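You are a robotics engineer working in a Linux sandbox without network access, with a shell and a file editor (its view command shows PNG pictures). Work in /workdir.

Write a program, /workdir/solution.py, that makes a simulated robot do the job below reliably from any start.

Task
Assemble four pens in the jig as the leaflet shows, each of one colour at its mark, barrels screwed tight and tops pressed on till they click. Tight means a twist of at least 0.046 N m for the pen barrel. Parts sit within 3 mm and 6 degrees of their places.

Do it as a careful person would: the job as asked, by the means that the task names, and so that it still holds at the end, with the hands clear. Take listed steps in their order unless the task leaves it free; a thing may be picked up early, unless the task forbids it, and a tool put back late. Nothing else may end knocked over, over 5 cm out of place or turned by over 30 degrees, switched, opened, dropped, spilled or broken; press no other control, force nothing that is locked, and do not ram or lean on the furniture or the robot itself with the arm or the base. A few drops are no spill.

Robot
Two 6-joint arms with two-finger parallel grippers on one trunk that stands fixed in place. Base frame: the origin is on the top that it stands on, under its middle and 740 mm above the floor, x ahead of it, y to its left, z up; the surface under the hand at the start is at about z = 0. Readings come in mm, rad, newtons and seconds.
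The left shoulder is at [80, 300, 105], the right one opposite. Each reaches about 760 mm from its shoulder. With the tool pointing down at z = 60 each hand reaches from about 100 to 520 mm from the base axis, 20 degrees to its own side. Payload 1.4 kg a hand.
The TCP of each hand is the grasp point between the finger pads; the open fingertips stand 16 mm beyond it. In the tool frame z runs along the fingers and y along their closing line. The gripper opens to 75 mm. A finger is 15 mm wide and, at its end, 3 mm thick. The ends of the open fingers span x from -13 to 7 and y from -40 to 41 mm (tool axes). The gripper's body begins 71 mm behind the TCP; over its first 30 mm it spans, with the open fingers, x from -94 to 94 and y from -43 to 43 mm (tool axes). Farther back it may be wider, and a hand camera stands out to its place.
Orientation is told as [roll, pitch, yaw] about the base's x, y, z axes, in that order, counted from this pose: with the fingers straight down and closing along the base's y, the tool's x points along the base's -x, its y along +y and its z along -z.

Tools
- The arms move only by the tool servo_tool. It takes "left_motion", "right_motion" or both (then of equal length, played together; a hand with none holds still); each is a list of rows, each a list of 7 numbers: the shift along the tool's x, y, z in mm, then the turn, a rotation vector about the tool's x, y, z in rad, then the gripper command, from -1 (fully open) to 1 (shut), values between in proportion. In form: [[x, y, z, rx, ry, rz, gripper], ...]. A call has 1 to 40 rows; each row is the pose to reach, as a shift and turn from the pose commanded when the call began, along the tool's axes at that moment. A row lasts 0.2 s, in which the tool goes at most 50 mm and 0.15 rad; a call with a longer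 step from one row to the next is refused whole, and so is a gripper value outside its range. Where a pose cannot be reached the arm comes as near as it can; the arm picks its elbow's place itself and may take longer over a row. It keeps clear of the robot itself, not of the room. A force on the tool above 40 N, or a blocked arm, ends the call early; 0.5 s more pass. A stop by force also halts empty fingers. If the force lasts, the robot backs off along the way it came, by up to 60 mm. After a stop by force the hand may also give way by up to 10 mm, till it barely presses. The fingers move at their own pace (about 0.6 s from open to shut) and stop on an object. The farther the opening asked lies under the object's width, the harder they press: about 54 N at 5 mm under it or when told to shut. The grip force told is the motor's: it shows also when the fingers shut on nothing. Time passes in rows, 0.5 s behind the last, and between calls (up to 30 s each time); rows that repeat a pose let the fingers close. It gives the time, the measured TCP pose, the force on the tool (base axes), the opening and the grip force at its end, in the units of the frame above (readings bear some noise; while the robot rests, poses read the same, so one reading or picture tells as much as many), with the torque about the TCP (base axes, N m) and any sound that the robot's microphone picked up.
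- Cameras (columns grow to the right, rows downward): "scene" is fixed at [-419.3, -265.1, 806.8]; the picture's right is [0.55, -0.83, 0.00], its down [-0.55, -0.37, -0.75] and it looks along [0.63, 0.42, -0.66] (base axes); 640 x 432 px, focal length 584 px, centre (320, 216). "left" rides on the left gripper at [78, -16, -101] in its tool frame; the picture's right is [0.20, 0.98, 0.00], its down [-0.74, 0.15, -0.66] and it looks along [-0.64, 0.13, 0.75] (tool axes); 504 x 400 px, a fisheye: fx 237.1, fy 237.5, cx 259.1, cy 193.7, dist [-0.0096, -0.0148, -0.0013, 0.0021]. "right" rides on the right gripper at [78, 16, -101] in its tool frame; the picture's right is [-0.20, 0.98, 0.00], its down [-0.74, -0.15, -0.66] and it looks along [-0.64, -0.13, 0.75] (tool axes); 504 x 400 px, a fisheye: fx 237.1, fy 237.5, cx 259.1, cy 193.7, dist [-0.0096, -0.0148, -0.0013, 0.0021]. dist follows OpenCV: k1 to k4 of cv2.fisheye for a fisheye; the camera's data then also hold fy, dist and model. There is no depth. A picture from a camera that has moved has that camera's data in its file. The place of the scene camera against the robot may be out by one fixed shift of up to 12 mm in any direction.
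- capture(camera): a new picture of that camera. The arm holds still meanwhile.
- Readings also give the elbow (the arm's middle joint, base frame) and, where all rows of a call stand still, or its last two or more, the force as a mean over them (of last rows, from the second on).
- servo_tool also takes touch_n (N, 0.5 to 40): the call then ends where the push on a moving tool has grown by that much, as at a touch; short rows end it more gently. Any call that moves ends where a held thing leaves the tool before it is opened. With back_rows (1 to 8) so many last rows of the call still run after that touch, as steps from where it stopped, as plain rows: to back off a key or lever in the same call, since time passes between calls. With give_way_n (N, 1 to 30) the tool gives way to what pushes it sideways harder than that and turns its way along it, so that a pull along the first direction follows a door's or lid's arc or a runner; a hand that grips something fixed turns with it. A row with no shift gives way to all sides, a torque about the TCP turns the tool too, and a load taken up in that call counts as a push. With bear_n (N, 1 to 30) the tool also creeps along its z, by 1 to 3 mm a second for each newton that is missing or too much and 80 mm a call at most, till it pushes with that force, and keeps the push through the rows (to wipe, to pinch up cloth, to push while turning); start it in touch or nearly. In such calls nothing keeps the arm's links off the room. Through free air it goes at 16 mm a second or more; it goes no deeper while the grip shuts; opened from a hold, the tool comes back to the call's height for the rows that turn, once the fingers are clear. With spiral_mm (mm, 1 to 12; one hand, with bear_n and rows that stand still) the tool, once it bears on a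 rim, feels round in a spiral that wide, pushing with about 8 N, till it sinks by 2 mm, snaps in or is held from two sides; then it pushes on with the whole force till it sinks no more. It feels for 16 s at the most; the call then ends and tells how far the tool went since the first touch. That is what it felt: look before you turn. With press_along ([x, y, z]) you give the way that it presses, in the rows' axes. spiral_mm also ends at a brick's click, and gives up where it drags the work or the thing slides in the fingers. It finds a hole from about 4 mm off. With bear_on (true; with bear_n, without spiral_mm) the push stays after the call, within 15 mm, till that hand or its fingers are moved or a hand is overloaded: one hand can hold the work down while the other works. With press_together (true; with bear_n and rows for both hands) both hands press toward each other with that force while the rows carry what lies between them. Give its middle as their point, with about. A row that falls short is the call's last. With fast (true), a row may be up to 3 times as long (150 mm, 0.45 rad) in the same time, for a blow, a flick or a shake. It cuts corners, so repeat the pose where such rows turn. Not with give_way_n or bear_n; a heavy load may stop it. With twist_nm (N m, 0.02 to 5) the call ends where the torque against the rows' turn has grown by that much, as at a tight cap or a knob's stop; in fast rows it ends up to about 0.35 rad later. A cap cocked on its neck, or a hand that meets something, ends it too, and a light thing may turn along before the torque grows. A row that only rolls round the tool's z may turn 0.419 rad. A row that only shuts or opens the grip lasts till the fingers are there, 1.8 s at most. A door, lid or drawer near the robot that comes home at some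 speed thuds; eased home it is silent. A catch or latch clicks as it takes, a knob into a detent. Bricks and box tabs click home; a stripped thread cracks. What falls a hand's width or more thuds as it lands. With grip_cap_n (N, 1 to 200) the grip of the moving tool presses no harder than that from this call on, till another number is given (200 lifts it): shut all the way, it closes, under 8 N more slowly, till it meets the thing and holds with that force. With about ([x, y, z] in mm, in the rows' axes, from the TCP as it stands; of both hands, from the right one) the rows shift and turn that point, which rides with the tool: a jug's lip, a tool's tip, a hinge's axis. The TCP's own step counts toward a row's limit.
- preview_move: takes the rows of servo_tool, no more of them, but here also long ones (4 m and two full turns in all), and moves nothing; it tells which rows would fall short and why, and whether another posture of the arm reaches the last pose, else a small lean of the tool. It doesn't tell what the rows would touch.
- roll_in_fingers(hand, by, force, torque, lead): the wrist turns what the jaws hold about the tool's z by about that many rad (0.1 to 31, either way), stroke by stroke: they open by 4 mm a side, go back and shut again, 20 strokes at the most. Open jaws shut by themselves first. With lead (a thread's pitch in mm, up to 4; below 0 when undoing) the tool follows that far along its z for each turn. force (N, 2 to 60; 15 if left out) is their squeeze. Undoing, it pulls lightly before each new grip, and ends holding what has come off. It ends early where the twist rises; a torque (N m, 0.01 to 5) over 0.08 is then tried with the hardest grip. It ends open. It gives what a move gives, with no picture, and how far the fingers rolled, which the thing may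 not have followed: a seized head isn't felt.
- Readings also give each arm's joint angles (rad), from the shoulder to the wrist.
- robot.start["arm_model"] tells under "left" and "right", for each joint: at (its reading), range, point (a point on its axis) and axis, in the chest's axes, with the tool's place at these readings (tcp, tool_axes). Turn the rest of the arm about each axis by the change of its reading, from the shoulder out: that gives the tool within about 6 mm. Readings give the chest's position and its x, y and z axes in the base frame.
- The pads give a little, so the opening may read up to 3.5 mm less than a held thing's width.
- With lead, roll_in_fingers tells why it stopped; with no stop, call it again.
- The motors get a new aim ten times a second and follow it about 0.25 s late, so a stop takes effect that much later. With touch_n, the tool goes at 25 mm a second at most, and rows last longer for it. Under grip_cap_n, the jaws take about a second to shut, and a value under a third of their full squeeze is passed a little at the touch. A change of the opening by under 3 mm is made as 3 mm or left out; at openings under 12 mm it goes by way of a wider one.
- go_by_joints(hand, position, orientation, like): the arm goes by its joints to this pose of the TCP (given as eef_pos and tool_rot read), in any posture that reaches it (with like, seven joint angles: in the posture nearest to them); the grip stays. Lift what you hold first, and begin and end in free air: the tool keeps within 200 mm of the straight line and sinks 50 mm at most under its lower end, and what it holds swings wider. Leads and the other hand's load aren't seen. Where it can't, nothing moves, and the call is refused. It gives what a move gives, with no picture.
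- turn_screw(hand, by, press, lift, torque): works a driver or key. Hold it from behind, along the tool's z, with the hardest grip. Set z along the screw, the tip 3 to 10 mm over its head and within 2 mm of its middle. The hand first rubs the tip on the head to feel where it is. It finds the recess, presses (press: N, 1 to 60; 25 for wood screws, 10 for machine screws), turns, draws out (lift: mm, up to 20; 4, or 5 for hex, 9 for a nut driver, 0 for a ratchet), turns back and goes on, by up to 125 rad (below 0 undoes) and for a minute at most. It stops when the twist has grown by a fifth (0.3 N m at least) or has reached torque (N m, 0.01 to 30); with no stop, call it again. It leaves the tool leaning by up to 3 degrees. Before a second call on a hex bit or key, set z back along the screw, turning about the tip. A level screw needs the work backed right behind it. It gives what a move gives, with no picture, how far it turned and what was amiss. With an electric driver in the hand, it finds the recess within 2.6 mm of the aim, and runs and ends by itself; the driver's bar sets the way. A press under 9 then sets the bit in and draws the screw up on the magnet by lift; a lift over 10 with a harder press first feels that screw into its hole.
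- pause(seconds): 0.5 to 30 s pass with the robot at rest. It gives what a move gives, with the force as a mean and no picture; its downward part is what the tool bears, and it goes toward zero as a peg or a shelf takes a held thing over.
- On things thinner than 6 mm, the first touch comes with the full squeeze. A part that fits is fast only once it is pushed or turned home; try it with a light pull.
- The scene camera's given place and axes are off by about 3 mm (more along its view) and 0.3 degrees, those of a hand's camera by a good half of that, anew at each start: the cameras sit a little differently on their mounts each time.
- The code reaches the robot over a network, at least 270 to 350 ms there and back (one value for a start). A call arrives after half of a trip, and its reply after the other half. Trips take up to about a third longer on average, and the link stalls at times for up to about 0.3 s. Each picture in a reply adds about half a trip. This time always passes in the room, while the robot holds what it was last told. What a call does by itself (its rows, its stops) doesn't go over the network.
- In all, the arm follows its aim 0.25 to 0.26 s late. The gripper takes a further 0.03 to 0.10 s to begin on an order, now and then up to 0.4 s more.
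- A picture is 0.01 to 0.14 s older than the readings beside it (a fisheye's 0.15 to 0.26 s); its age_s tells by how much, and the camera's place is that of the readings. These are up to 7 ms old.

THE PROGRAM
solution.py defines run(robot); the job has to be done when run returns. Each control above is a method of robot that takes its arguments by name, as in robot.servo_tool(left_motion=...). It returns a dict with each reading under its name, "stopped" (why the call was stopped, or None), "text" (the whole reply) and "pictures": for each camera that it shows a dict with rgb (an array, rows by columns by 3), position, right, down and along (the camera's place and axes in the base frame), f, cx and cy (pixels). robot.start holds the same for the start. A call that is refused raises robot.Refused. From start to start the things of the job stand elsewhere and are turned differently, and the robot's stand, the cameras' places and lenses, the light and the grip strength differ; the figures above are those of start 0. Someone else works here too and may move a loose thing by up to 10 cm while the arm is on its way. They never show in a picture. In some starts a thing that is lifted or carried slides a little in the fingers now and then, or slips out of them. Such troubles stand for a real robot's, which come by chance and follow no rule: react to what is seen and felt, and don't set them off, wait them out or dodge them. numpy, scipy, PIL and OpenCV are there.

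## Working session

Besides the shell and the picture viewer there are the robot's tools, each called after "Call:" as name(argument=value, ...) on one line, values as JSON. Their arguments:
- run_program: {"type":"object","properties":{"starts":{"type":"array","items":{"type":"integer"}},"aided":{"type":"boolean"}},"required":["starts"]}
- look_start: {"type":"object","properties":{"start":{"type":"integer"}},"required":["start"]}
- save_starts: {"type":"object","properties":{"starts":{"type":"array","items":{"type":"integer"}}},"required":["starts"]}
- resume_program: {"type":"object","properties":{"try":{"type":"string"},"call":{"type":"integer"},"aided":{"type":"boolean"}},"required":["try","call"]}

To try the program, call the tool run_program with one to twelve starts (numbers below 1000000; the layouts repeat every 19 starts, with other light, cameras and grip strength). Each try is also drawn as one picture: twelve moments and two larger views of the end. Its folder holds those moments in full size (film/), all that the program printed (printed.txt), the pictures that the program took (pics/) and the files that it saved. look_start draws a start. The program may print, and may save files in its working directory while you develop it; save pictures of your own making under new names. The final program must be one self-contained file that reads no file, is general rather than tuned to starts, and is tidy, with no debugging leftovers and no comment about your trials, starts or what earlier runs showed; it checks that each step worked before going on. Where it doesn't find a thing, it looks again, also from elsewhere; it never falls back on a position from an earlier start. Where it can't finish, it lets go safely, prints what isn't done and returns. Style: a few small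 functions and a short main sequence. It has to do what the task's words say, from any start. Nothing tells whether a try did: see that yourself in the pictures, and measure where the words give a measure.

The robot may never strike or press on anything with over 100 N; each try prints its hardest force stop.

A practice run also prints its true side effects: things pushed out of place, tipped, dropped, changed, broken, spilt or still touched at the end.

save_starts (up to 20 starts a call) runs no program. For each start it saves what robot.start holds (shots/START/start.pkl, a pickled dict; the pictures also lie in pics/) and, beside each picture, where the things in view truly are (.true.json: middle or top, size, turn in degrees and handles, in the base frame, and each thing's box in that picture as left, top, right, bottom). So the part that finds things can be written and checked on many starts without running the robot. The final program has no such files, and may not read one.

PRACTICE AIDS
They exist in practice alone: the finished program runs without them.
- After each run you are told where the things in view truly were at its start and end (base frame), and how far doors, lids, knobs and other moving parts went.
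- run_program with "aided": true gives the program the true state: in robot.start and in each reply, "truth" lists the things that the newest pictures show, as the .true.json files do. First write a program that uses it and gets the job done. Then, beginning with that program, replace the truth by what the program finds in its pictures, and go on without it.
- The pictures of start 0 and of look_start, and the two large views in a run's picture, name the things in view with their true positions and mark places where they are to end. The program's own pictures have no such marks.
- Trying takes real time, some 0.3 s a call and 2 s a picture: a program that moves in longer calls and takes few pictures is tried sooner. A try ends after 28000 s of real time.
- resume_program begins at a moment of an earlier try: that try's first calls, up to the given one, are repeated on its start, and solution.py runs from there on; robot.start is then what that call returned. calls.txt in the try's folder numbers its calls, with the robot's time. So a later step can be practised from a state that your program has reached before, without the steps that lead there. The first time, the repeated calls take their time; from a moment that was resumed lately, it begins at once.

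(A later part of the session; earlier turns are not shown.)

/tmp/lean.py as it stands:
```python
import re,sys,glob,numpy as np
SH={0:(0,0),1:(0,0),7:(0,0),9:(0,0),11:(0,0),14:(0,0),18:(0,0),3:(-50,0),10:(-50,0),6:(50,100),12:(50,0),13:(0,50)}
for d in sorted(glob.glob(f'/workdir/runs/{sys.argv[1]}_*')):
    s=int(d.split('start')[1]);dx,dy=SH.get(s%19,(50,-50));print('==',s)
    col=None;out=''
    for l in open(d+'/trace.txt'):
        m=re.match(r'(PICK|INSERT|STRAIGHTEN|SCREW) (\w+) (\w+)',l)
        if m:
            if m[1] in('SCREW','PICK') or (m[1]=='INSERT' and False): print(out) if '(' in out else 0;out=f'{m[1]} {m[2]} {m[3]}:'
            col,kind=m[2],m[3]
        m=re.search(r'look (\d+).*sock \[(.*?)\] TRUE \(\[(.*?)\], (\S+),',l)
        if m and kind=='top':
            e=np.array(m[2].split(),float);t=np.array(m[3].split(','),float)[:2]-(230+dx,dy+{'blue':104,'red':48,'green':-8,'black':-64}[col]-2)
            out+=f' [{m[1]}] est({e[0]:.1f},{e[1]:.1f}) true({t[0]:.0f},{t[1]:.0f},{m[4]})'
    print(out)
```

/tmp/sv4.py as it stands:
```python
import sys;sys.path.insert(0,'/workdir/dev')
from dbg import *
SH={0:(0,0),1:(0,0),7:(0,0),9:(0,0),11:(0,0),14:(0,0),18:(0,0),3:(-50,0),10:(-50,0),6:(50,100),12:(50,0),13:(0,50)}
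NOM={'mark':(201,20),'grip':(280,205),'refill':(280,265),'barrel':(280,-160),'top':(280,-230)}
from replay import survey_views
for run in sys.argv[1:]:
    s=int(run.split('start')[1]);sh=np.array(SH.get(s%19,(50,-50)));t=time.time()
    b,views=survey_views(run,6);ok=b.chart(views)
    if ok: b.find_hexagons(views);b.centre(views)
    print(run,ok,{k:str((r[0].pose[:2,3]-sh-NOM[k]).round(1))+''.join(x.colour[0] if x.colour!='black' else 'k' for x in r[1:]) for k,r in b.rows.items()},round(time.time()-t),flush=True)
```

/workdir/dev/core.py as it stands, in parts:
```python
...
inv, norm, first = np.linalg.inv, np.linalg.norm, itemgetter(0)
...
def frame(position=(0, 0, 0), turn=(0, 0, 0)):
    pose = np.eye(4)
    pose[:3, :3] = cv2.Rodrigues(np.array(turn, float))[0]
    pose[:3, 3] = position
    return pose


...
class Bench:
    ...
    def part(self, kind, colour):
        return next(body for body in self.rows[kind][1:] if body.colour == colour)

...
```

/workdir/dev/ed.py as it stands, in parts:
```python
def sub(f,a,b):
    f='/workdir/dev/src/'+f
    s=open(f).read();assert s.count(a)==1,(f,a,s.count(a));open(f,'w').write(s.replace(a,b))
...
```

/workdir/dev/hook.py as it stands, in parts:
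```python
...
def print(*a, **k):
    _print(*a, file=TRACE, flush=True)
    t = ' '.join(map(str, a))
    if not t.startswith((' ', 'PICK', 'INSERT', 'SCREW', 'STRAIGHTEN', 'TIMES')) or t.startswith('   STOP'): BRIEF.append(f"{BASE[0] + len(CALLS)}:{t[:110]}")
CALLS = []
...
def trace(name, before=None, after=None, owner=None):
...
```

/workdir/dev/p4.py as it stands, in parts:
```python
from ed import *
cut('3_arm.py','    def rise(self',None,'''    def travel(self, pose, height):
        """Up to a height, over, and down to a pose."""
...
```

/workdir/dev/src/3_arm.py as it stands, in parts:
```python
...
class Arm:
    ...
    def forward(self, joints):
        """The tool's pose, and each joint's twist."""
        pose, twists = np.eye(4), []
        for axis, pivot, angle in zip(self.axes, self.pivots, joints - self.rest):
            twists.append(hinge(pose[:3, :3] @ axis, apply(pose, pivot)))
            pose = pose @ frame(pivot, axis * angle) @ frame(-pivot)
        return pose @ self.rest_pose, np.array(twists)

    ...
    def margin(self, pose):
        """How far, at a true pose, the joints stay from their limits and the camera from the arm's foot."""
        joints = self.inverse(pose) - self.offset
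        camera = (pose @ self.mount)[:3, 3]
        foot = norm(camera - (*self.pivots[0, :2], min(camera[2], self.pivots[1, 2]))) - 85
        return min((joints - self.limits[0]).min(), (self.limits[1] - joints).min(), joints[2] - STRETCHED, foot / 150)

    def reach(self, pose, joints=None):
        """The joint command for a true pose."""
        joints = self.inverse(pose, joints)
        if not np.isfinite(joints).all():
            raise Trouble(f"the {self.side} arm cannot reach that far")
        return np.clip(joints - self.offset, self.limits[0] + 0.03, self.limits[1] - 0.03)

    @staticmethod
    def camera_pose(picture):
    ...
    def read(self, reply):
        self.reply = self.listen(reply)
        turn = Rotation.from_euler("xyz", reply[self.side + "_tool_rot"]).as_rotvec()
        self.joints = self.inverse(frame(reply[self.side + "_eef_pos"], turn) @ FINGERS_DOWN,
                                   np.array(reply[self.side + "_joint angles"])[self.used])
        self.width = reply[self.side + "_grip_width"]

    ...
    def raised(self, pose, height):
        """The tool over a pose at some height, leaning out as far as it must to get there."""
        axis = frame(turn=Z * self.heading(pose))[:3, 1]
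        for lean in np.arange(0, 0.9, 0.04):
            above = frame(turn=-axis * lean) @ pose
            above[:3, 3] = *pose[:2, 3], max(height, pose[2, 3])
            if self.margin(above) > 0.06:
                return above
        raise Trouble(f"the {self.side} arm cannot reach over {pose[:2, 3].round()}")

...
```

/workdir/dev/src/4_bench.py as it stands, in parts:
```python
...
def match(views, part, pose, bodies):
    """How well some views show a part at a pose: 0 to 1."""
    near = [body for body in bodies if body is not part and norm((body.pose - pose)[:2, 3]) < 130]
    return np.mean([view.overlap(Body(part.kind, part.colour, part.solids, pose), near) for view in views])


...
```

```bash
cd /workdir/dev; python3 - <<'EOF'
from ed import *
A='3_arm.py'
sub(A,'''        camera = (pose @ self.mount)[:3, 3]
        foot = norm(camera - (*self.pivots[0, :2], min(camera[2], self.pivots[1, 2]))) - 85
''','''        if not np.isfinite(joints).all():
            return -1
        camera = (self.forward(joints)[0] @ self.mount)[:3, 3]
        foot = norm(camera - (*self.pivots[0, :2], min(camera[2], self.pivots[1, 2]))) - 89
''')
sub(A,'''        for lean in np.arange(0, 0.9, 0.04):
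            above''','''        for wanted, lean in itertools.product((0.06, 0.03), np.arange(0, 0.9, 0.04)):
            above''')
sub(A,"if self.margin(above) > 0.06:","if self.margin(above) > wanted:")
EOF
cat > bias.py <<'EOF'
# experiment: the first entry of each barrel is aimed 1.3 mm off
_on_axis, _enter, OFF, SEEN = on_axis, enter, [np.zeros(3)], {}
def on_axis(bench, colour, height): return frame(OFF[0]) @ _on_axis(bench, colour, height)
def enter(bench, arm, part, mouth):
    first_try = part.kind == 'barrel' and mouth < 100 and SEEN.setdefault(part.colour, 0) == 0
    if first_try:
        SEEN[part.colour] = 1; a = np.random.default_rng(len(CALLS)).uniform(0, 6.28); OFF[0] = 1.3 * np.array([np.cos(a), np.sin(a), 0]); print('  BIAS', OFF[0])
    try: return _enter(bench, arm, part, mouth)
    finally: OFF[0] = np.zeros(3)
EOF
python3 build.py hook.py bias.py; (python3 dry.py 2 6 > /tmp/o1 2>&1 & python3 dry.py 7 3 > /tmp/o2 2>&1; wait); cat /tmp/o1 /tmp/o2 | cut -c1-260; python3 /tmp/sv4.py 017_start22; python3 -c "
import ast;ast.parse(open('/workdir/solution.py').read())"; python3 -m pyflakes core.py 2>&1 | head
```

```text
All four pens are assembled.
(-50, 0) time 1420 calls 416 pics 152 l6/-109 l6/-57 l6/-20 l6/-43 l13/-29 l8/-29 l6/-29 l6/17 l17/-40 r15/40 r13/40 r10/40 r19/90 l10/-70 r15/70 r10/70 r10/70 r10/70
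    {'limit': (39.6, 'left', 'blue top'), 'hands': (223.8, 'left', 'blue barrel'), 'reachx': (526.2, 'left', 'None'), 'gap fixtureTrue': (-6.4, ('left', '[188.7 -61.9  43.2]', '[162.2  20.    0. ]', True), 'black grip'), 'gap grip': (11.8, ('left', '[213.1 207
All four pens are assembled.
(-50, 50) time 1459 calls 423 pics 152 l6/-79 l6/-57 l6/-53 l6/-100 l8/-29 l6/-29 l6/-29 l6/-29 l17/-40 l13/-40 r15/40 r13/40 l22/-70 l13/-70 r17/70 l19/-70 r10/70 r10/70
    {'limit': (16.5, 'right', 'green top'), 'hands': (222.6, 'left', 'blue barrel'), 'reachx': (526.2, 'left', 'None'), 'gap fixtureTrue': (-5.5, ('left', '[188.9 -11.8  44.5]', '[162.2  70.    0. ]', True), 'black grip'), 'gap grip': (12.9, ('left', '[212.6 2
All four pens are assembled.
(-50, -50) time 1412 calls 416 pics 152 l6/-42 l6/-12 l6/-32 l6/-11 l17/-0 l13/-29 l8/-29 l6/-29 r15/97 r13/40 r10/40 r13/69 r15/70 l10/-70 r13/90 r10/70 r10/70 r10/70
    {'limit': (27.6, 'right', 'black refill'), 'hands': (225.6, 'left', 'blue top'), 'reachx': (526.2, 'left', 'None'), 'gap fixtureTrue': (-6.3, ('left', '[188.7 -55.9  43.3]', '[162.2 -30.    0. ]', True), 'green grip'), 'gap grip': (14.2, ('left', '[188.7 -
All four pens are assembled.
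(50, 100) time 1418 calls 419 pics 152 l6/-50 l6/-16 l6/-53 l6/-36 l10/-29 l6/-29 l6/-29 l6/-29 l15/-40 l10/-40 r26/40 l15/-40 l22/-70 l13/-70 l15/-70 r24/70 r17/70 l13/-70
    {'limit': (47.9, 'left', 'red refill'), 'hands': (221.8, 'left', 'blue top'), 'reachx': (567.4, 'left', 'blue grip'), 'gap fixtureTrue': (-5.7, ('left', '[288.6  37.4  44.2]', '[262.2 120.    0. ]', True), 'black grip'), 'gap grip': (9.1, ('left', '[269.4 
017_start22 True {'grip': '[1.2 2.4]rkbg', 'mark': '[4.3 0.5]brgk', 'barrel': '[7.2 2. ]krgb', 'top': '[8.4 2. ]bgrk', 'refill': '[0.4 2.9]gbkr'} 28
python3.13: No module named pyflakes
```

Call:
run_program(starts=[22,29,25,27,28,31,40,41,44,45,50,51], aided=true)

```text
start 22: the program ran to its end; ended at 1990 s after 654 calls; force stops 0; side effects: none; picture: runs/019_start22/film.png
truly, at the start (base frame, mm): pen grip middle [255.0, 205.0, 33.0], turned -90.0 degrees; pen grip middle [155.0, 205.0, 33.0], turned -80.0 degrees; ink refill middle [304.0, 264.0, 52.0], turned -90.0 degrees; pen grip middle [305.0, 205.0, 33.0], turned -70.0 degrees; pen grip middle [205.0, 205.0, 33.0], turned -60.0 degrees; ink refill middle [254.0, 264.0, 52.0], turned -90.0 degrees; pen barrel middle [305.0, -160.0, 38.0], turned -90.0 degrees; pen barrel middle [205.0, -160.0, 38.0], turned -90.0 degrees; pen top middle [255.0, -232.0, 42.0], turned -90.0 degrees; pen barrel middle [255.0, -160.0, 38.0], turned -90.0 degrees; pen top middle [205.0, -232.0, 42.0], turned -90.0 degrees; pen barrel middle [155.0, -160.0, 38.0], turned -90.0 degrees; pen top middle [305.0, -232.0, 42.0], turned -90.0 degrees; large thumb nut middle [230.0, 430.0, 16.0], turned 90.0 degrees; leaflet middle [491.0, -51.0, 133.0], turned -87.0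 degrees; large thumb nut middle [170.0, 430.0, 16.0], turned 90.0 degrees
truly, at the end (base frame, mm): pen grip middle [180.0, 104.0, 34.0], turned -90.0 degrees; pen grip middle [180.0, 48.0, 34.0], turned -30.0 degrees; pen grip middle [180.0, -8.0, 34.0], turned -92.0 degrees; pen grip middle [180.0, -64.0, 34.0], turned -29.0 degrees; pen barrel middle [180.0, 104.0, 91.0], turned -58.0 degrees; pen top middle [180.0, 102.0, 124.0], turned -89.0 degrees; pen barrel middle [180.0, 48.0, 91.0], turned -67.0 degrees; pen top middle [180.0, 46.0, 124.0], turned -90.0 degrees; pen barrel middle [180.0, -8.0, 91.0], turned -66.0 degrees; pen top middle [180.0, -10.0, 124.0], turned -94.0 degrees; pen barrel middle [180.0, -64.0, 91.0], turned -59.0 degrees; pen top middle [180.0, -67.0, 124.0], turned -94.0 degrees; large thumb nut middle [230.0, 430.0, 16.0], turned 90.0 degrees; leaflet middle [491.0, -51.0, 133.0], turned -87.0 degrees; clamp bar middle [360.0, 650.0, 22.0], turned -90.0 degrees
490:blue top: the right arm cannot reach over [ 165. -232.]; 498:blue top: the left arm did not get through: out of reach; 654:All four pens are assembled. | real 2114

start 29: the program ran to its end; ended at 2005 s after 653 calls; force stops 0; side effects: none; picture: runs/019_start29/film.png
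truly, at the start (base frame, mm): pen grip middle [255.0, 205.0, 33.0], turned -90.0 degrees; ink refill middle [204.0, 264.0, 52.0], turned -90.0 degrees; ink refill middle [304.0, 264.0, 52.0], turned -90.0 degrees; pen grip middle [305.0, 205.0, 33.0], turned -70.0 degrees; ink refill middle [254.0, 264.0, 52.0], turned -90.0 degrees; pen barrel middle [305.0, -160.0, 38.0], turned -90.0 degrees; pen barrel middle [205.0, -160.0, 38.0], turned -90.0 degrees; pen top middle [255.0, -232.0, 42.0], turned -90.0 degrees; pen barrel middle [255.0, -160.0, 38.0], turned -90.0 degrees; pen barrel middle [155.0, -160.0, 38.0], turned -90.0 degrees; pen top middle [305.0, -232.0, 42.0], turned -90.0 degrees; large thumb nut middle [230.0, 430.0, 16.0], turned 90.0 degrees; large thumb nut middle [170.0, 430.0, 16.0], turned 90.0 degrees; leaflet middle [482.0, 7.0, 133.0], turned -93.0 degrees; clamp bar middle [360.0, 650.0, 22.0], turned -90.0 degrees; leaflet middle [519.0, 680.0, 133.0], turned -90.0 degrees
truly, at the end (base frame, mm): pen grip middle [180.0, 104.0, 34.0], turned -90.0 degrees; pen grip middle [180.0, 48.0, 34.0], turned -30.0 degrees; pen grip middle [180.0, -8.0, 34.0], turned -90.0 degrees; pen grip middle [180.0, -64.0, 34.0], turned -30.0 degrees; pen barrel middle [180.0, 104.0, 91.0], turned -49.0 degrees; pen top middle [180.0, 102.0, 124.0], turned -89.0 degrees; pen barrel middle [180.0, 48.0, 91.0], turned -61.0 degrees; pen top middle [180.0, 47.0, 124.0], turned -92.0 degrees; pen barrel middle [180.0, -8.0, 91.0], turned -64.0 degrees; pen top middle [180.0, -10.0, 124.0], turned -90.0 degrees; pen barrel middle [180.0, -64.0, 91.0], turned -77.0 degrees; pen top middle [180.0, -67.0, 124.0], turned -91.0 degrees; large thumb nut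 middle [230.0, 430.0, 16.0], turned 90.0 degrees; large thumb nut middle [170.0, 430.0, 16.0], turned 90.0 degrees; leaflet middle [482.0, 7.0, 133.0], turned -93.0 degrees; clamp bar middle [360.0, 650.0, 22.0], turned -90.0 degrees
476:blue top: the right arm cannot reach over [ 165. -235.]; 631:black top: its pen leans; 653:All four pens are assembled. | real 2087

start 25: the program ran to its end; ended at 2489 s after 797 calls; force stops 0; side effects: none; picture: runs/019_start25/film.png
truly, at the start (base frame, mm): pen grip middle [355.0, 305.0, 33.0], turned -90.0 degrees; ink refill middle [304.0, 364.0, 52.0], turned -90.0 degrees; pen grip middle [255.0, 305.0, 33.0], turned -80.0 degrees; ink refill middle [404.0, 364.0, 52.0], turned -90.0 degrees; pen grip middle [405.0, 305.0, 33.0], turned -70.0 degrees; ink refill middle [254.0, 364.0, 52.0], turned -90.0 degrees; pen grip middle [305.0, 305.0, 33.0], turned -60.0 degrees; ink refill middle [354.0, 364.0, 52.0], turned -90.0 degrees; pen barrel middle [405.0, -60.0, 38.0], turned -90.0 degrees; pen top middle [255.0, -132.0, 42.0], turned -90.0 degrees; pen barrel middle [305.0, -60.0, 38.0], turned -90.0 degrees; pen top middle [355.0, -132.0, 42.0], turned -90.0 degrees; pen barrel middle [355.0, -60.0, 38.0], turned -90.0 degrees; pen top middle [305.0, -132.0, 42.0], turned -90.0 degrees; pen barrel middle [255.0, -60.0, 38.0], turned -90.0 degrees; pen top middle [405.0, -132.0, 42.0], turned -90.0 degrees
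truly, at the end (base frame, mm): pen grip middle [280.0, 204.0, 34.0], turned -90.0 degrees; pen grip middle [280.0, 148.0, 34.0], turned -90.0 degrees; pen grip middle [280.0, 92.0, 34.0], turned -90.0 degrees; pen grip middle [280.0, 36.0, 34.0], turned -90.0 degrees; pen barrel middle [280.0, 204.0, 91.0], turned -76.0 degrees; pen top middle [280.0, 202.0, 124.0], turned -91.0 degrees; pen barrel middle [280.0, 148.0, 91.0], turned -56.0 degrees; pen top middle [280.0, 146.0, 124.0], turned -93.0 degrees; pen barrel middle [280.0, 92.0, 91.0], turned -95.0 degrees; pen top middle [280.0, 90.0, 124.0], turned -91.0 degrees; pen barrel middle [279.0, 37.0, 91.0], turned -77.0 degrees; pen top middle [279.0, 35.0, 124.0], turned -92.0 degrees; large thumb nut middle [270.0, 530.0, 16.0], turned 90.0 degrees; large thumb nut middle [330.0, 530.0, 16.0], turned 90.0 degrees; leaflet middle [598.0, 157.0, 133.0], turned -94.0 degrees
342:red barrel: it does not go in; 463:black barrel: it does not go in; 620:blue top: its pen leans; 797:All four pens are assembled. | real 2658

start 27: the program ran to its end; ended at 2351 s after 778 calls; force stops 0; side effects: none; picture: runs/019_start27/film.png
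truly, at the start (base frame, mm): pen grip middle [355.0, 155.0, 33.0], turned -90.0 degrees; ink refill middle [304.0, 214.0, 52.0], turned -90.0 degrees; pen grip middle [255.0, 155.0, 33.0], turned -80.0 degrees; ink refill middle [404.0, 214.0, 52.0], turned -90.0 degrees; pen grip middle [405.0, 155.0, 33.0], turned -70.0 degrees; ink refill middle [254.0, 214.0, 52.0], turned -90.0 degrees; pen grip middle [305.0, 155.0, 33.0], turned -60.0 degrees; ink refill middle [354.0, 214.0, 52.0], turned -90.0 degrees; pen barrel middle [405.0, -210.0, 38.0], turned -90.0 degrees; pen top middle [255.0, -282.0, 42.0], turned -90.0 degrees; pen barrel middle [305.0, -210.0, 38.0], turned -90.0 degrees; pen top middle [355.0, -282.0, 42.0], turned -90.0 degrees; pen barrel middle [355.0, -210.0, 38.0], turned -90.0 degrees; pen top middle [305.0, -282.0, 42.0], turned -90.0 degrees; pen barrel middle [255.0, -210.0, 38.0], turned -90.0 degrees; pen top middle [405.0, -282.0, 42.0], turned -90.0 degrees
truly, at the end (base frame, mm): pen grip middle [280.0, 54.0, 34.0], turned -90.0 degrees; pen grip middle [280.0, -2.0, 34.0], turned -90.0 degrees; pen grip middle [280.0, -58.0, 34.0], turned -90.0 degrees; pen grip middle [280.0, -114.0, 34.0], turned -89.0 degrees; pen barrel middle [279.0, 55.0, 91.0], turned -58.0 degrees; pen top middle [279.0, 53.0, 124.0], turned -91.0 degrees; pen barrel middle [280.0, -2.0, 91.0], turned -78.0 degrees; pen top middle [280.0, -4.0, 124.0], turned -91.0 degrees; pen barrel middle [280.0, -58.0, 91.0], turned -86.0 degrees; pen top middle [280.0, -60.0, 124.0], turned -90.0 degrees; pen barrel middle [280.0, -115.0, 91.0], turned -98.0 degrees; pen top middle [280.0, -117.0, 124.0], turned -91.0 degrees; large thumb nut middle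 [270.0, 380.0, 16.0], turned 90.0 degrees; large thumb nut middle [330.0, 380.0, 16.0], turned 90.0 degrees; leaflet middle [560.0, -34.0, 133.0], turned -94.0 degrees; clamp bar middle [460.0, 600.0, 22.0], turned -90.0 degrees
281:blue barrel: it does not go in; 580:blue top: its pen leans; 597:blue top: its pen leans; 615:blue top: its pen leans; 631:blue top: its pen leans; 778:All four pens are assembled. | real 2534

start 28: the program ran to its end; ended at 2314 s after 749 calls; force stops 0; side effects: none; picture: runs/019_start28/film.png
truly, at the start (base frame, mm): pen grip middle [305.0, 205.0, 33.0], turned -90.0 degrees; ink refill middle [254.0, 264.0, 52.0], turned -90.0 degrees; pen grip middle [205.0, 205.0, 33.0], turned -80.0 degrees; ink refill middle [354.0, 264.0, 52.0], turned -90.0 degrees; pen grip middle [355.0, 205.0, 33.0], turned -70.0 degrees; ink refill middle [204.0, 264.0, 52.0], turned -90.0 degrees; pen grip middle [255.0, 205.0, 33.0], turned -60.0 degrees; ink refill middle [304.0, 264.0, 52.0], turned -90.0 degrees; pen barrel middle [355.0, -160.0, 38.0], turned -90.0 degrees; pen top middle [205.0, -232.0, 42.0], turned -90.0 degrees; pen barrel middle [255.0, -160.0, 38.0], turned -90.0 degrees; pen top middle [305.0, -232.0, 42.0], turned -90.0 degrees; pen barrel middle [305.0, -160.0, 38.0], turned -90.0 degrees; pen top middle [255.0, -232.0, 42.0], turned -90.0 degrees; pen barrel middle [205.0, -160.0, 38.0], turned -90.0 degrees; pen top middle [355.0, -232.0, 42.0], turned -90.0 degrees
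truly, at the end (base frame, mm): pen grip middle [230.0, 104.0, 34.0], turned -90.0 degrees; pen grip middle [230.0, 48.0, 34.0], turned -90.0 degrees; pen grip middle [230.0, -8.0, 34.0], turned -91.0 degrees; pen grip middle [230.0, -64.0, 34.0], turned -90.0 degrees; pen barrel middle [230.0, 104.0, 91.0], turned -71.0 degrees; pen top middle [230.0, 102.0, 124.0], turned -95.0 degrees; pen barrel middle [229.0, 48.0, 91.0], turned -56.0 degrees; pen top middle [229.0, 47.0, 124.0], turned -90.0 degrees; pen barrel middle [230.0, -8.0, 91.0], turned -79.0 degrees; pen top middle [230.0, -10.0, 124.0], turned -87.0 degrees; pen barrel middle [230.0, -64.0, 91.0], turned -87.0 degrees; pen top middle [230.0, -67.0, 124.0], turned -91.0 degrees; large thumb nut middle [280.0, 430.0, 16.0], turned 90.0 degrees; large thumb nut middle [220.0, 430.0, 16.0], turned 90.0 degrees; leaflet middle [527.0, 5.0, 133.0], turned -89.0 degrees; clamp bar middle [410.0, 650.0, 22.0], turned -90.0 degrees
566:blue top: its pen leans; 581:blue top: its pen leans; 654:red top: its pen leans; 749:All four pens are assembled. | real 2390

start 31: the program ran to its end; ended at 1867 s after 620 calls; force stops 0; side effects: none; picture: runs/019_start31/film.png
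truly, at the start (base frame, mm): pen grip middle [355.0, 205.0, 33.0], turned -90.0 degrees; ink refill middle [304.0, 264.0, 52.0], turned -90.0 degrees; pen grip middle [255.0, 205.0, 33.0], turned -80.0 degrees; ink refill middle [404.0, 264.0, 52.0], turned -90.0 degrees; pen grip middle [405.0, 205.0, 33.0], turned -70.0 degrees; ink refill middle [254.0, 264.0, 52.0], turned -90.0 degrees; pen grip middle [305.0, 205.0, 33.0], turned -60.0 degrees; ink refill middle [354.0, 264.0, 52.0], turned -90.0 degrees; pen barrel middle [405.0, -160.0, 38.0], turned -90.0 degrees; pen top middle [255.0, -232.0, 42.0], turned -90.0 degrees; pen barrel middle [305.0, -160.0, 38.0], turned -90.0 degrees; pen top middle [355.0, -232.0, 42.0], turned -90.0 degrees; pen barrel middle [355.0, -160.0, 38.0], turned -90.0 degrees; pen top middle [305.0, -232.0, 42.0], turned -90.0 degrees; pen barrel middle [255.0, -160.0, 38.0], turned -90.0 degrees; pen top middle [405.0, -232.0, 42.0], turned -90.0 degrees
truly, at the end (base frame, mm): pen grip middle [280.0, 104.0, 34.0], turned -150.0 degrees; pen grip middle [280.0, 48.0, 34.0], turned -90.0 degrees; pen grip middle [280.0, -8.0, 34.0], turned -91.0 degrees; pen grip middle [280.0, -64.0, 34.0], turned -92.0 degrees; pen barrel middle [280.0, 104.0, 91.0], turned -70.0 degrees; pen top middle [280.0, 101.0, 124.0], turned -88.0 degrees; pen barrel middle [280.0, 48.0, 91.0], turned -75.0 degrees; pen top middle [280.0, 46.0, 124.0], turned -94.0 degrees; pen barrel middle [280.0, -8.0, 91.0], turned -80.0 degrees; pen top middle [280.0, -10.0, 124.0], turned -91.0 degrees; pen barrel middle [280.0, -64.0, 91.0], turned -94.0 degrees; pen top middle [280.0, -67.0, 124.0], turned -90.0 degrees; large thumb nut middle [270.0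, 430.0, 16.0], turned 90.0 degrees; large thumb nut middle [330.0, 430.0, 16.0], turned 90.0 degrees; leaflet middle [568.0, -50.0, 133.0], turned -96.0 degrees
620:All four pens are assembled. | real 1972

start 40: the program ran to its end; ended at 1946 s after 630 calls; force stops 0; side effects: none; picture: runs/019_start40/film.png
truly, at the start (base frame, mm): pen grip middle [355.0, 155.0, 33.0], turned -90.0 degrees; ink refill middle [304.0, 214.0, 52.0], turned -90.0 degrees; pen grip middle [255.0, 155.0, 33.0], turned -80.0 degrees; ink refill middle [404.0, 214.0, 52.0], turned -90.0 degrees; pen grip middle [405.0, 155.0, 33.0], turned -70.0 degrees; ink refill middle [254.0, 214.0, 52.0], turned -90.0 degrees; pen grip middle [305.0, 155.0, 33.0], turned -60.0 degrees; ink refill middle [354.0, 214.0, 52.0], turned -90.0 degrees; pen barrel middle [405.0, -210.0, 38.0], turned -90.0 degrees; pen top middle [255.0, -282.0, 42.0], turned -90.0 degrees; pen barrel middle [305.0, -210.0, 38.0], turned -90.0 degrees; pen top middle [355.0, -282.0, 42.0], turned -90.0 degrees; pen barrel middle [355.0, -210.0, 38.0], turned -90.0 degrees; pen top middle [305.0, -282.0, 42.0], turned -90.0 degrees; pen barrel middle [255.0, -210.0, 38.0], turned -90.0 degrees; pen top middle [405.0, -282.0, 42.0], turned -90.0 degrees
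truly, at the end (base frame, mm): pen grip middle [280.0, 54.0, 34.0], turned -90.0 degrees; pen grip middle [280.0, -2.0, 34.0], turned -90.0 degrees; pen grip middle [280.0, -58.0, 34.0], turned -90.0 degrees; pen grip middle [280.0, -114.0, 34.0], turned -88.0 degrees; pen barrel middle [280.0, 54.0, 91.0], turned -81.0 degrees; pen top middle [280.0, 52.0, 124.0], turned -94.0 degrees; pen barrel middle [280.0, -2.0, 91.0], turned -86.0 degrees; pen top middle [280.0, -4.0, 124.0], turned -91.0 degrees; pen barrel middle [280.0, -58.0, 91.0], turned -94.0 degrees; pen top middle [280.0, -59.0, 124.0], turned -91.0 degrees; pen barrel middle [280.0, -114.0, 91.0], turned -90.0 degrees; pen top middle [280.0, -116.0, 124.0], turned -90.0 degrees; large thumb nut middle [270.0, 380.0, 16.0], turned 90.0 degrees; large thumb nut middle [330.0, 380.0, 16.0], turned 90.0 degrees; leaflet middle [587.0, -91.0, 133.0], turned -100.0 degrees; clamp bar middle [460.0, 600.0, 22.0], turned -90.0 degrees
630:All four pens are assembled. | real 2035

start 41: the program ran to its end; ended at 2217 s after 720 calls; force stops 0; side effects: none; picture: runs/019_start41/film.png
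truly, at the start (base frame, mm): pen grip middle [255.0, 205.0, 33.0], turned -90.0 degrees; ink refill middle [204.0, 264.0, 52.0], turned -90.0 degrees; pen grip middle [155.0, 205.0, 33.0], turned -80.0 degrees; ink refill middle [304.0, 264.0, 52.0], turned -90.0 degrees; pen grip middle [305.0, 205.0, 33.0], turned -70.0 degrees; ink refill middle [154.0, 264.0, 52.0], turned -90.0 degrees; pen grip middle [205.0, 205.0, 33.0], turned -60.0 degrees; ink refill middle [254.0, 264.0, 52.0], turned -90.0 degrees; pen barrel middle [305.0, -160.0, 38.0], turned -90.0 degrees; pen top middle [155.0, -232.0, 42.0], turned -90.0 degrees; pen barrel middle [205.0, -160.0, 38.0], turned -90.0 degrees; pen top middle [255.0, -232.0, 42.0], turned -90.0 degrees; pen barrel middle [255.0, -160.0, 38.0], turned -90.0 degrees; pen top middle [205.0, -232.0, 42.0], turned -90.0 degrees; pen barrel middle [155.0, -160.0, 38.0], turned -90.0 degrees; pen top middle [305.0, -232.0, 42.0], turned -90.0 degrees
truly, at the end (base frame, mm): pen grip middle [180.0, 104.0, 34.0], turned -90.0 degrees; pen grip middle [180.0, 48.0, 34.0], turned -29.0 degrees; pen grip middle [180.0, -8.0, 34.0], turned -90.0 degrees; pen grip middle [180.0, -64.0, 34.0], turned -28.0 degrees; pen barrel middle [180.0, 104.0, 91.0], turned -64.0 degrees; pen top middle [180.0, 102.0, 124.0], turned -91.0 degrees; pen barrel middle [180.0, 49.0, 91.0], turned -66.0 degrees; pen top middle [180.0, 47.0, 124.0], turned -90.0 degrees; pen barrel middle [180.0, -8.0, 91.0], turned -63.0 degrees; pen top middle [180.0, -10.0, 124.0], turned -90.0 degrees; pen barrel middle [179.0, -65.0, 91.0], turned -67.0 degrees; pen top middle [179.0, -67.0, 124.0], turned -93.0 degrees; large thumb nut middle [230.0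, 430.0, 16.0], turned 90.0 degrees; large thumb nut middle [170.0, 430.0, 16.0], turned 90.0 degrees; leaflet middle [491.0, -51.0, 133.0], turned -87.0 degrees; clamp bar middle [360.0, 650.0, 22.0], turned -90.0 degrees
491:blue top: the right arm cannot reach over [ 164. -231.]; 499:blue top: the left arm did not get through: out of reach; 608:red top: its pen leans; 720:All four pens are assembled. | real 2286

start 44: the program ran to its end; ended at 2296 s after 744 calls; force stops 0; side effects: none; picture: runs/019_start44/film.png
truly, at the start (base frame, mm): pen grip middle [355.0, 305.0, 33.0], turned -90.0 degrees; ink refill middle [304.0, 364.0, 52.0], turned -90.0 degrees; pen grip middle [255.0, 305.0, 33.0], turned -80.0 degrees; ink refill middle [404.0, 364.0, 52.0], turned -90.0 degrees; pen grip middle [405.0, 305.0, 33.0], turned -70.0 degrees; ink refill middle [254.0, 364.0, 52.0], turned -90.0 degrees; pen grip middle [305.0, 305.0, 33.0], turned -60.0 degrees; ink refill middle [354.0, 364.0, 52.0], turned -90.0 degrees; pen barrel middle [405.0, -60.0, 38.0], turned -90.0 degrees; pen top middle [255.0, -132.0, 42.0], turned -90.0 degrees; pen barrel middle [305.0, -60.0, 38.0], turned -90.0 degrees; pen top middle [355.0, -132.0, 42.0], turned -90.0 degrees; pen barrel middle [355.0, -60.0, 38.0], turned -90.0 degrees; pen top middle [305.0, -132.0, 42.0], turned -90.0 degrees; pen barrel middle [255.0, -60.0, 38.0], turned -90.0 degrees; pen top middle [405.0, -132.0, 42.0], turned -90.0 degrees
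truly, at the end (base frame, mm): pen grip middle [280.0, 204.0, 34.0], turned -92.0 degrees; pen grip middle [280.0, 148.0, 34.0], turned -89.0 degrees; pen grip middle [280.0, 92.0, 34.0], turned -90.0 degrees; pen grip middle [280.0, 36.0, 34.0], turned -90.0 degrees; pen barrel middle [280.0, 204.0, 91.0], turned -77.0 degrees; pen top middle [279.0, 202.0, 124.0], turned -89.0 degrees; pen barrel middle [280.0, 148.0, 91.0], turned -82.0 degrees; pen top middle [280.0, 147.0, 124.0], turned -86.0 degrees; pen barrel middle [279.0, 92.0, 91.0], turned -95.0 degrees; pen top middle [278.0, 91.0, 124.0], turned -92.0 degrees; pen barrel middle [280.0, 36.0, 91.0], turned -75.0 degrees; pen top middle [279.0, 34.0, 124.0], turned -91.0 degrees; large thumb nut middle [270.0, 530.0, 16.0], turned 90.0 degrees; leaflet middle [598.0, 157.0, 133.0], turned -94.0 degrees
706:black top: its pen leans; 723:black top: its pen leans; 744:All four pens are assembled. | real 2409

start 45: the program ran to its end; ended at 2279 s after 697 calls; force stops 0; side effects: none; picture: runs/019_start45/film.png
truly, at the start (base frame, mm): pen grip middle [305.0, 205.0, 33.0], turned -90.0 degrees; ink refill middle [254.0, 264.0, 52.0], turned -90.0 degrees; pen grip middle [205.0, 205.0, 33.0], turned -80.0 degrees; ink refill middle [354.0, 264.0, 52.0], turned -90.0 degrees; pen grip middle [355.0, 205.0, 33.0], turned -70.0 degrees; pen grip middle [255.0, 205.0, 33.0], turned -60.0 degrees; ink refill middle [304.0, 264.0, 52.0], turned -90.0 degrees; pen barrel middle [355.0, -160.0, 38.0], turned -90.0 degrees; pen top middle [205.0, -232.0, 42.0], turned -90.0 degrees; pen barrel middle [255.0, -160.0, 38.0], turned -90.0 degrees; pen top middle [305.0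, -232.0, 42.0], turned -90.0 degrees; pen barrel middle [305.0, -160.0, 38.0], turned -90.0 degrees; pen top middle [255.0, -232.0, 42.0], turned -90.0 degrees; pen barrel middle [205.0, -160.0, 38.0], turned -90.0 degrees; pen top middle [355.0, -232.0, 42.0], turned -90.0 degrees; large thumb nut middle [280.0, 430.0, 16.0], turned 90.0 degrees
truly, at the end (base frame, mm): pen grip middle [230.0, 104.0, 34.0], turned -90.0 degrees; pen grip middle [230.0, 48.0, 34.0], turned -30.0 degrees; pen grip middle [230.0, -8.0, 34.0], turned -90.0 degrees; pen grip middle [230.0, -64.0, 34.0], turned -90.0 degrees; pen barrel middle [230.0, 104.0, 91.0], turned -67.0 degrees; pen top middle [230.0, 102.0, 124.0], turned -92.0 degrees; pen barrel middle [230.0, 49.0, 91.0], turned -69.0 degrees; pen top middle [230.0, 47.0, 124.0], turned -90.0 degrees; pen barrel middle [230.0, -8.0, 91.0], turned -82.0 degrees; pen top middle [230.0, -10.0, 124.0], turned -91.0 degrees; pen barrel middle [230.0, -64.0, 91.0], turned -76.0 degrees; pen top middle [230.0, -66.0, 124.0], turned -90.0 degrees; large thumb nut middle [280.0, 430.0, 16.0], turned 90.0 degrees; leaflet middle [538.0, 14.0, 133.0], turned -82.0 degrees; clamp bar middle [410.0, 650.0, 22.0], turned -90.0 degrees
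327:red barrel: it does not go in; 608:red top: its pen leans; 697:All four pens are assembled. | real 2342

start 50: the program ran to its end; ended at 2332 s after 744 calls; force stops 0; side effects: none; picture: runs/019_start50/film.png
truly, at the start (base frame, mm): pen grip middle [355.0, 205.0, 33.0], turned -90.0 degrees; ink refill middle [304.0, 264.0, 52.0], turned -90.0 degrees; pen grip middle [255.0, 205.0, 33.0], turned -80.0 degrees; ink refill middle [404.0, 264.0, 52.0], turned -90.0 degrees; pen grip middle [405.0, 205.0, 33.0], turned -70.0 degrees; ink refill middle [254.0, 264.0, 52.0], turned -90.0 degrees; pen grip middle [305.0, 205.0, 33.0], turned -60.0 degrees; ink refill middle [354.0, 264.0, 52.0], turned -90.0 degrees; pen barrel middle [405.0, -160.0, 38.0], turned -90.0 degrees; pen top middle [255.0, -232.0, 42.0], turned -90.0 degrees; pen barrel middle [305.0, -160.0, 38.0], turned -90.0 degrees; pen top middle [355.0, -232.0, 42.0], turned -90.0 degrees; pen barrel middle [355.0, -160.0, 38.0], turned -90.0 degrees; pen top middle [305.0, -232.0, 42.0], turned -90.0 degrees; pen barrel middle [255.0, -160.0, 38.0], turned -90.0 degrees; pen top middle [405.0, -232.0, 42.0], turned -90.0 degrees
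truly, at the end (base frame, mm): pen grip middle [280.0, 104.0, 34.0], turned -150.0 degrees; pen grip middle [280.0, 48.0, 34.0], turned -90.0 degrees; pen grip middle [280.0, -8.0, 34.0], turned -90.0 degrees; pen grip middle [280.0, -64.0, 34.0], turned -89.0 degrees; pen barrel middle [279.0, 104.0, 91.0], turned -70.0 degrees; pen top middle [279.0, 103.0, 124.0], turned -91.0 degrees; pen barrel middle [280.0, 48.0, 91.0], turned -74.0 degrees; pen top middle [280.0, 46.0, 124.0], turned -90.0 degrees; pen barrel middle [280.0, -8.0, 91.0], turned -86.0 degrees; pen top middle [280.0, -9.0, 124.0], turned -91.0 degrees; pen barrel middle [280.0, -64.0, 91.0], turned -91.0 degrees; pen top middle [280.0, -66.0, 124.0], turned -90.0 degrees; large thumb nut middle [270.0, 430.0, 16.0], turned 90.0 degrees; large thumb nut middle [330.0, 430.0, 16.0], turned 90.0 degrees; leaflet middle [568.0, -50.0, 133.0], turned -96.0 degrees
575:blue top: its pen leans; 591:blue top: its pen leans; 744:All four pens are assembled. | real 2426

start 51: the program ran to its end; ended at 1898 s after 615 calls; force stops 0; side effects: none; picture: runs/019_start51/film.png
truly, at the start (base frame, mm): pen grip middle [305.0, 255.0, 33.0], turned -90.0 degrees; ink refill middle [254.0, 314.0, 52.0], turned -90.0 degrees; pen grip middle [205.0, 255.0, 33.0], turned -80.0 degrees; ink refill middle [354.0, 314.0, 52.0], turned -90.0 degrees; pen grip middle [355.0, 255.0, 33.0], turned -70.0 degrees; ink refill middle [204.0, 314.0, 52.0], turned -90.0 degrees; pen grip middle [255.0, 255.0, 33.0], turned -60.0 degrees; ink refill middle [304.0, 314.0, 52.0], turned -90.0 degrees; pen barrel middle [355.0, -110.0, 38.0], turned -90.0 degrees; pen barrel middle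 [255.0, -110.0, 38.0], turned -90.0 degrees; pen top middle [305.0, -182.0, 42.0], turned -90.0 degrees; pen barrel middle [305.0, -110.0, 38.0], turned -90.0 degrees; pen top middle [255.0, -182.0, 42.0], turned -90.0 degrees; pen barrel middle [205.0, -110.0, 38.0], turned -90.0 degrees; pen top middle [355.0, -182.0, 42.0], turned -90.0 degrees; leaflet middle [525.0, 137.0, 133.0], turned -93.0 degrees
truly, at the end (base frame, mm): pen grip middle [230.0, 154.0, 34.0], turned -89.0 degrees; pen grip middle [230.0, 98.0, 34.0], turned -30.0 degrees; pen grip middle [230.0, 42.0, 34.0], turned -89.0 degrees; pen grip middle [230.0, -14.0, 34.0], turned -92.0 degrees; pen barrel middle [230.0, 154.0, 91.0], turned -91.0 degrees; pen top middle [230.0, 152.0, 124.0], turned -89.0 degrees; pen barrel middle [230.0, 98.0, 91.0], turned -100.0 degrees; pen top middle [230.0, 96.0, 124.0], turned -90.0 degrees; pen barrel middle [231.0, 42.0, 91.0], turned -66.0 degrees; pen top middle [231.0, 40.0, 124.0], turned -88.0 degrees; pen barrel middle [230.0, -14.0, 91.0], turned -82.0 degrees; pen top middle [230.0, -16.0, 124.0], turned -90.0 degrees; large thumb nut middle [220.0, 480.0, 16.0], turned 90.0 degrees; large thumb nut middle [280.0, 480.0, 16.0], turned 90.0 degrees; leaflet middle [525.0, 137.0, 133.0], turned -93.0 degrees
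615:All four pens are assembled. | real 1887
```

```bash
cd /workdir/dev; cat > /tmp/bar.py <<'EOF'
import re,sys,glob
for d in sorted(glob.glob(f'/workdir/runs/{sys.argv[1]}_*')):
    out='';kind=None
    for l in open(d+'/trace.txt'):
        m=re.match(r'(PICK|INSERT|SCREW|STRAIGHTEN) (\w+) (\w+)',l)
        if m:
            kind=m[3] if m[1]=='INSERT' else None
            if kind=='barrel': out+=f' | {m[2]}:'
        if l.startswith('  FEEL') and kind!='barrel': out+=f' [FEEL {kind}]'
        if kind=='barrel':
            if 'BIAS' in l: out+=' B'
            m=re.match(r'  lower 55 got (\S+)',l)
            if m: out+=' %.0f'%float(m[1])
            m=re.match(r'  FEEL \[(.*)\]',l)
            if m: out+=' f%.0f'%float(m[1].split()[2])
            if l.startswith('  lower 71'): out+=';'
    print(d[-2:],out)
EOF
python3 /tmp/bar.py 019; python3 /tmp/lean.py 019 | grep -v "^==" | sed 's/PICK//; s/\[[0-9]*\] //g; s/est//g; s/ true/t/g' | cut -c1-420 | awk 'length>120' | head -20
```

```text
22  | blue: B 60 60 | red: B 64 f60 60 60 | green: B 65 f65 64; 65 f65 65; 60 60 | black: B 64 f64 64; 64 f60 60 60
25  | blue: B 64 f64 64; 61 59 | red: B 65 f65 64; 64 f65 64; 64 f65 64; | red: 60 60 | green: B 64 f64 64; 60 60 | black: B 64 f65 64; 63 f65 63; 63 f65 64; [FEEL top]
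27  | blue: B 64 f65 64; 64 f66 64; 64 f65 64; | blue: 64 f61 60 60 | red: B 64 f65 64; 59 60 | green: B 64 f64 64; 59 59 | black: B 63 f60 59 59
28  | blue: B 64 f65 64; 64 f65 64; 63 f60 60 60 | red: B 64 f65 64; 64 f60 59 60 | green: B 64 f64 64; 64 f64 64; 64 f61 60 60 | black: B 63 f60 59 59
29  | blue: B 64 f65 64; 64 f61 60 60 | red: B 59 59 | green: B 60 60 | black: B 64 f64 64; 63 f61 59 59
31  | blue: B 61 60 | red: B 64 f65 64; 60 59 | green: B 59 59 | black: B 64 f60 59 59
40  | blue: B 64 f60 60 60 | red: B 64 f60 59 59 | green: B 64 f60 60 60 | black: B 63 f64 63; 59 59
41  | blue: B 64 f65 64; 64 f61 60 60 | red: B 64 f60 59 60 | green: B 60 60 | black: B 64 f64 64; 59 59
44  | blue: B 60 60 | red: B 64 f61 59 60 | green: B 64 f64 64; 59 59 | black: B 63 f64 63; 59 59 [FEEL top]
45  | blue: B 64 f65 61 59 | red: B 64 f65 64; 64 f65 64; 64 f64 64; | green: B 64 f65 64; 64 f60 59 60 | black: B 63 f60 59 59
50  | blue: B 64 f65 64; 64 f65 64; 60 60 | red: B 59 59 | green: B 64 f64 64; 64 f60 59 59 | black: B 64 f64 64; 63 f60 59 59
51  | blue: B 64 f60 59 60 | red: B 59 60 | green: B 59 59 | black: B 63 f60 59 59
 blue top: (-2.3,1.6)t(-2,1,-91.0) (-2.1,1.0)t(-2,1,-91.0) (-2.3,1.4)t(-2,1,-91.0) (-1.2,1.8)t(-1,2,-91.0) (-0.9,1.2)t(-1,2,-91.0) (-1.2,1.4)t(-1,2,-91.0) (-1.2,1.6)t(-1,2,-91.0) (-0.2,0.5)t(0,0,-91.0)
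 blue top: (0.6,2.3)t(-1,3,-91.0) (0.9,1.9)t(-1,3,-91.0) (0.7,2.9)t(-1,3,-91.0) (-1.3,3.2)t(-1,3,-91.0) (-0.2,1.8)t(-1,3,-91.0) (-0.1,2.4)t(-1,3,-91.0) (-0.8,2.9)t(-1,3,-91.0) (0.4,1.2)t(-1,3,-91.0) (0.2,2.2)t(-1,3,-91.0) (0.7,1.5)t(-1,3,-91.0) (-2.1,1.9)t(-2,2,-91.0) (-1.2,0.9)t(-2,2,-91.0) (-0.9,1.1)t(-2,2,-91.0) (-2.0,2.1)t(-2,2,-91.0) (-1.0,0.5)t(-2,2,-91.0) (-1.0,1.1)t(-2,2,-91.0) (-0.8,1.2)t(-1,1,-91.0)
 blue top: (0.7,4.2)t(0,4,-95.0) (2.8,2.1)t(0,4,-95.0) (1.6,3.4)t(0,4,-95.0) (-0.7,3.6)t(-1,3,-95.0) (0.8,2.0)t(-1,3,-95.0) (1.0,1.8)t(-1,3,-95.0) (-1.1,2.0)t(-1,2,-95.0) (1.4,-1.3)t(-1,2,-95.0) (0.3,0.5)t(-1,2,-95.0) (0.2,0.9)t(-1,2,-95.0) (0.3,0.8)t(-1,2,-95.0) (0.4,0.2)t(0,0,-95.0)
 red top: (-0.0,2.5)t(-1,3,-90.0) (1.1,1.8)t(-1,3,-90.0) (0.4,2.0)t(-1,3,-90.0) (0.3,2.1)t(-1,3,-90.0) (-0.4,1.8)t(-1,3,-90.0) (0.1,1.6)t(-1,3,-90.0) (-0.3,2.5)t(-1,3,-90.0) (-0.2,2.3)t(-1,3,-90.0) (-0.2,-0.3)t(-1,1,-90.0)
 black top: (-0.3,-2.1)t(-1,-2,-91.0) (-0.2,-1.8)t(-1,-2,-91.0) (-0.3,-1.8)t(-1,-2,-91.0) (-0.3,-1.9)t(-1,-2,-91.0) (0.1,-0.8)t(0,-1,-91.0)
 black top: (-0.6,-3.3)t(-1,-3,-90.0) (-0.3,-2.8)t(-1,-3,-90.0) (-0.4,-2.8)t(-1,-3,-90.0) (-0.8,-2.6)t(-1,-2,-90.0) (-0.7,-2.5)t(-1,-2,-90.0) (-0.5,-1.9)t(-1,-2,-90.0) (-0.6,-2.2)t(-1,-2,-90.0) (-0.8,-2.3)t(-1,-2,-90.0) (0.4,-1.2)t(0,-1,-91.0)
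 red top: (0.0,2.2)t(0,2,-91.0) (0.5,2.3)t(0,2,-91.0) (0.2,2.1)t(0,2,-91.0) (0.2,2.0)t(0,2,-91.0) (-0.3,2.4)t(-1,3,-90.0) (-0.4,2.3)t(-1,3,-90.0) (-0.2,2.2)t(-1,3,-90.0) (-0.3,2.5)t(-1,3,-90.0) (-0.1,0.8)t(0,1,-90.0)
 green top: (1.0,-1.4)t(0,0,-90.0) (0.6,-1.3)t(0,0,-90.0) (0.4,-0.5)t(0,0,-90.0) (0.4,-0.7)t(0,0,-90.0) (0.2,-0.4)t(0,0,-90.0)
 black top: (-2.0,2.2)t(-2,2,-91.0) (-2.0,1.3)t(-2,2,-91.0) (-1.9,1.7)t(-2,2,-91.0) (-2.1,0.7)t(-2,2,-91.0) (-2.1,0.6)t(-2,2,-91.0) (-1.8,0.2)t(-2,2,-91.0) (-1.9,0.5)t(-2,2,-91.0) (-2.0,0.3)t(-2,1,-91.0) (-2.1,0.4)t(-2,1,-91.0) (-1.5,0.4)t(-2,1,-91.0) (-0.6,-1.1)t(-1,0,-91.0)
 red top: (-0.7,3.6)t(-1,4,-90.0) (-0.0,2.6)t(-1,4,-90.0) (-0.7,3.4)t(-1,4,-90.0) (-0.9,3.8)t(-1,4,-90.0) (-0.4,2.1)t(-1,3,-90.0) (-0.0,1.8)t(-1,3,-90.0) (-0.7,2.3)t(-1,3,-90.0) (-0.7,2.5)t(-1,3,-90.0) (-0.8,2.4)t(-1,3,-90.0) (0.3,0.9)t(0,1,-90.0)
 blue top: (-0.7,2.5)t(-1,4,-91.0) (0.6,2.1)t(-1,4,-91.0) (-0.4,3.4)t(-1,4,-91.0) (-1.8,2.7)t(-2,3,-91.0) (-0.6,1.7)t(-2,3,-91.0) (-0.4,1.6)t(-2,3,-91.0) (-2.2,1.8)t(-2,2,-91.0) (-1.2,0.6)t(-2,2,-91.0) (-1.1,0.9)t(-2,2,-91.0) (-1.1,0.8)t(-1,1,-91.0)
 green top: (0.4,2.5)t(0,3,-91.0) (0.8,3.0)t(0,3,-91.0) (0.4,3.1)t(0,3,-91.0) (0.5,3.2)t(0,3,-91.0) (0.8,3.4)t(0,3,-91.0) (0.5,3.1)t(0,3,-91.0) (0.6,3.2)t(0,3,-91.0) (0.4,0.3)t(0,1,-91.0)
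```

```bash
cd /workdir/dev; cat > /tmp/yaw.py <<'EOF'
import re,sys,glob
for d in sorted(glob.glob(f'/workdir/runs/{sys.argv[1]}_*')):
    out='';kind=None
    for l in open(d+'/trace.txt'):
        m=re.match(r'(PICK|INSERT|SCREW|STRAIGHTEN) (\w+) (\w+)',l)
        if m:
            kind=m[3]
            if kind=='top': out+={'PICK':f' | {m[2][:3]}','INSERT':' I','STRAIGHTEN':' S'}[m[1]];last=None
        if kind=='top':
            m=re.search(r'TRUE \(\[.*?\], (\S+),',l)
            if m and m[1]!=last: out+=' %d'%(float(m[1])+90);last=m[1]
            if 'press 0' in l: out+=' P';last=None
    print(d[-2:],out)
EOF
python3 /tmp/yaw.py 019 | sed 's/ S / s/g' | cut -c1-200
```

```text
22  | blu | blu | blu 0 I 0 P 1 s1 | red 0 I 1 0 P 0 s| gre 0 I -3 -4 P -4 s| bla 0 I -2 -3 P -4 s-4
25  | blu 0 I -1 P -1 s-1 s-1 | red 0 I -1 -2 -3 P -3 s-3 | gre 0 I 0 -1 P -1 s| bla 0 I 0 -1 P -2 P -2 s-2
27  | blu 0 I 0 -1 P -1 s-1 s-1 s-1 s-1 s-1 | red 0 I 0 -1 P -1 s| gre 0 I 1 0 P 0 s0 | bla 0 I 0 P 0 s0 -1
28  | blu 0 I -4 -5 P -5 s-5 s-5 s-5 | red 0 I 1 0 P 0 s0 s0 | gre 0 I 3 P 3 s| bla 0 I 0 P -1 s-1
29  | blu | blu 0 I 1 P 1 s| red 0 I -1 -2 P -2 s| gre 0 I 1 0 P 0 s| bla 0 I 1 0 P 0 s0 s0 -1
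31  | blu 0 I 3 2 P 2 s2 | red 0 I -2 -3 P -3 s-3 -4 | gre 0 I 0 -1 P -1 s| bla 0 I 1 0 P 0 S
40  | blu 0 I -2 -3 -4 P -4 s| red 0 I 0 -1 P -1 s| gre 0 I 1 0 P 0 s0 -1 | bla 0 I 0 P 0 S
41  | blu | blu | blu 0 I 0 P 0 s0 -1 | red 0 I 1 0 P -1 s-1 0 s0 | gre 0 I 1 0 P 0 s0 | bla 0 I -1 -2 P -2 s-2 -3
44  | blu 0 I 1 P 1 s1 | red 0 I 4 3 P 3 s3 4 | gre 0 I 0 -1 P -2 s| bla 0 I 0 P -1 s-1 s-1 s-1
45  | blu 0 I 0 -1 P -2 s| red 0 I 1 0 P 0 s0 s0 | gre 0 I 0 -1 P -1 s| bla 0 I 1 0 P 0 S
50  | blu 0 I 1 0 -1 P -1 s-1 s-1 s-1 | red 0 I 1 0 P 0 s0 | gre 0 I 0 -1 P -1 s-1 | bla 0 I 0 P 0 S
51  | blu 0 I 1 P 1 s| red 0 I 1 0 P 0 s| gre 0 I 3 2 P 2 s| bla 0 I 1 0 P 0 S
```

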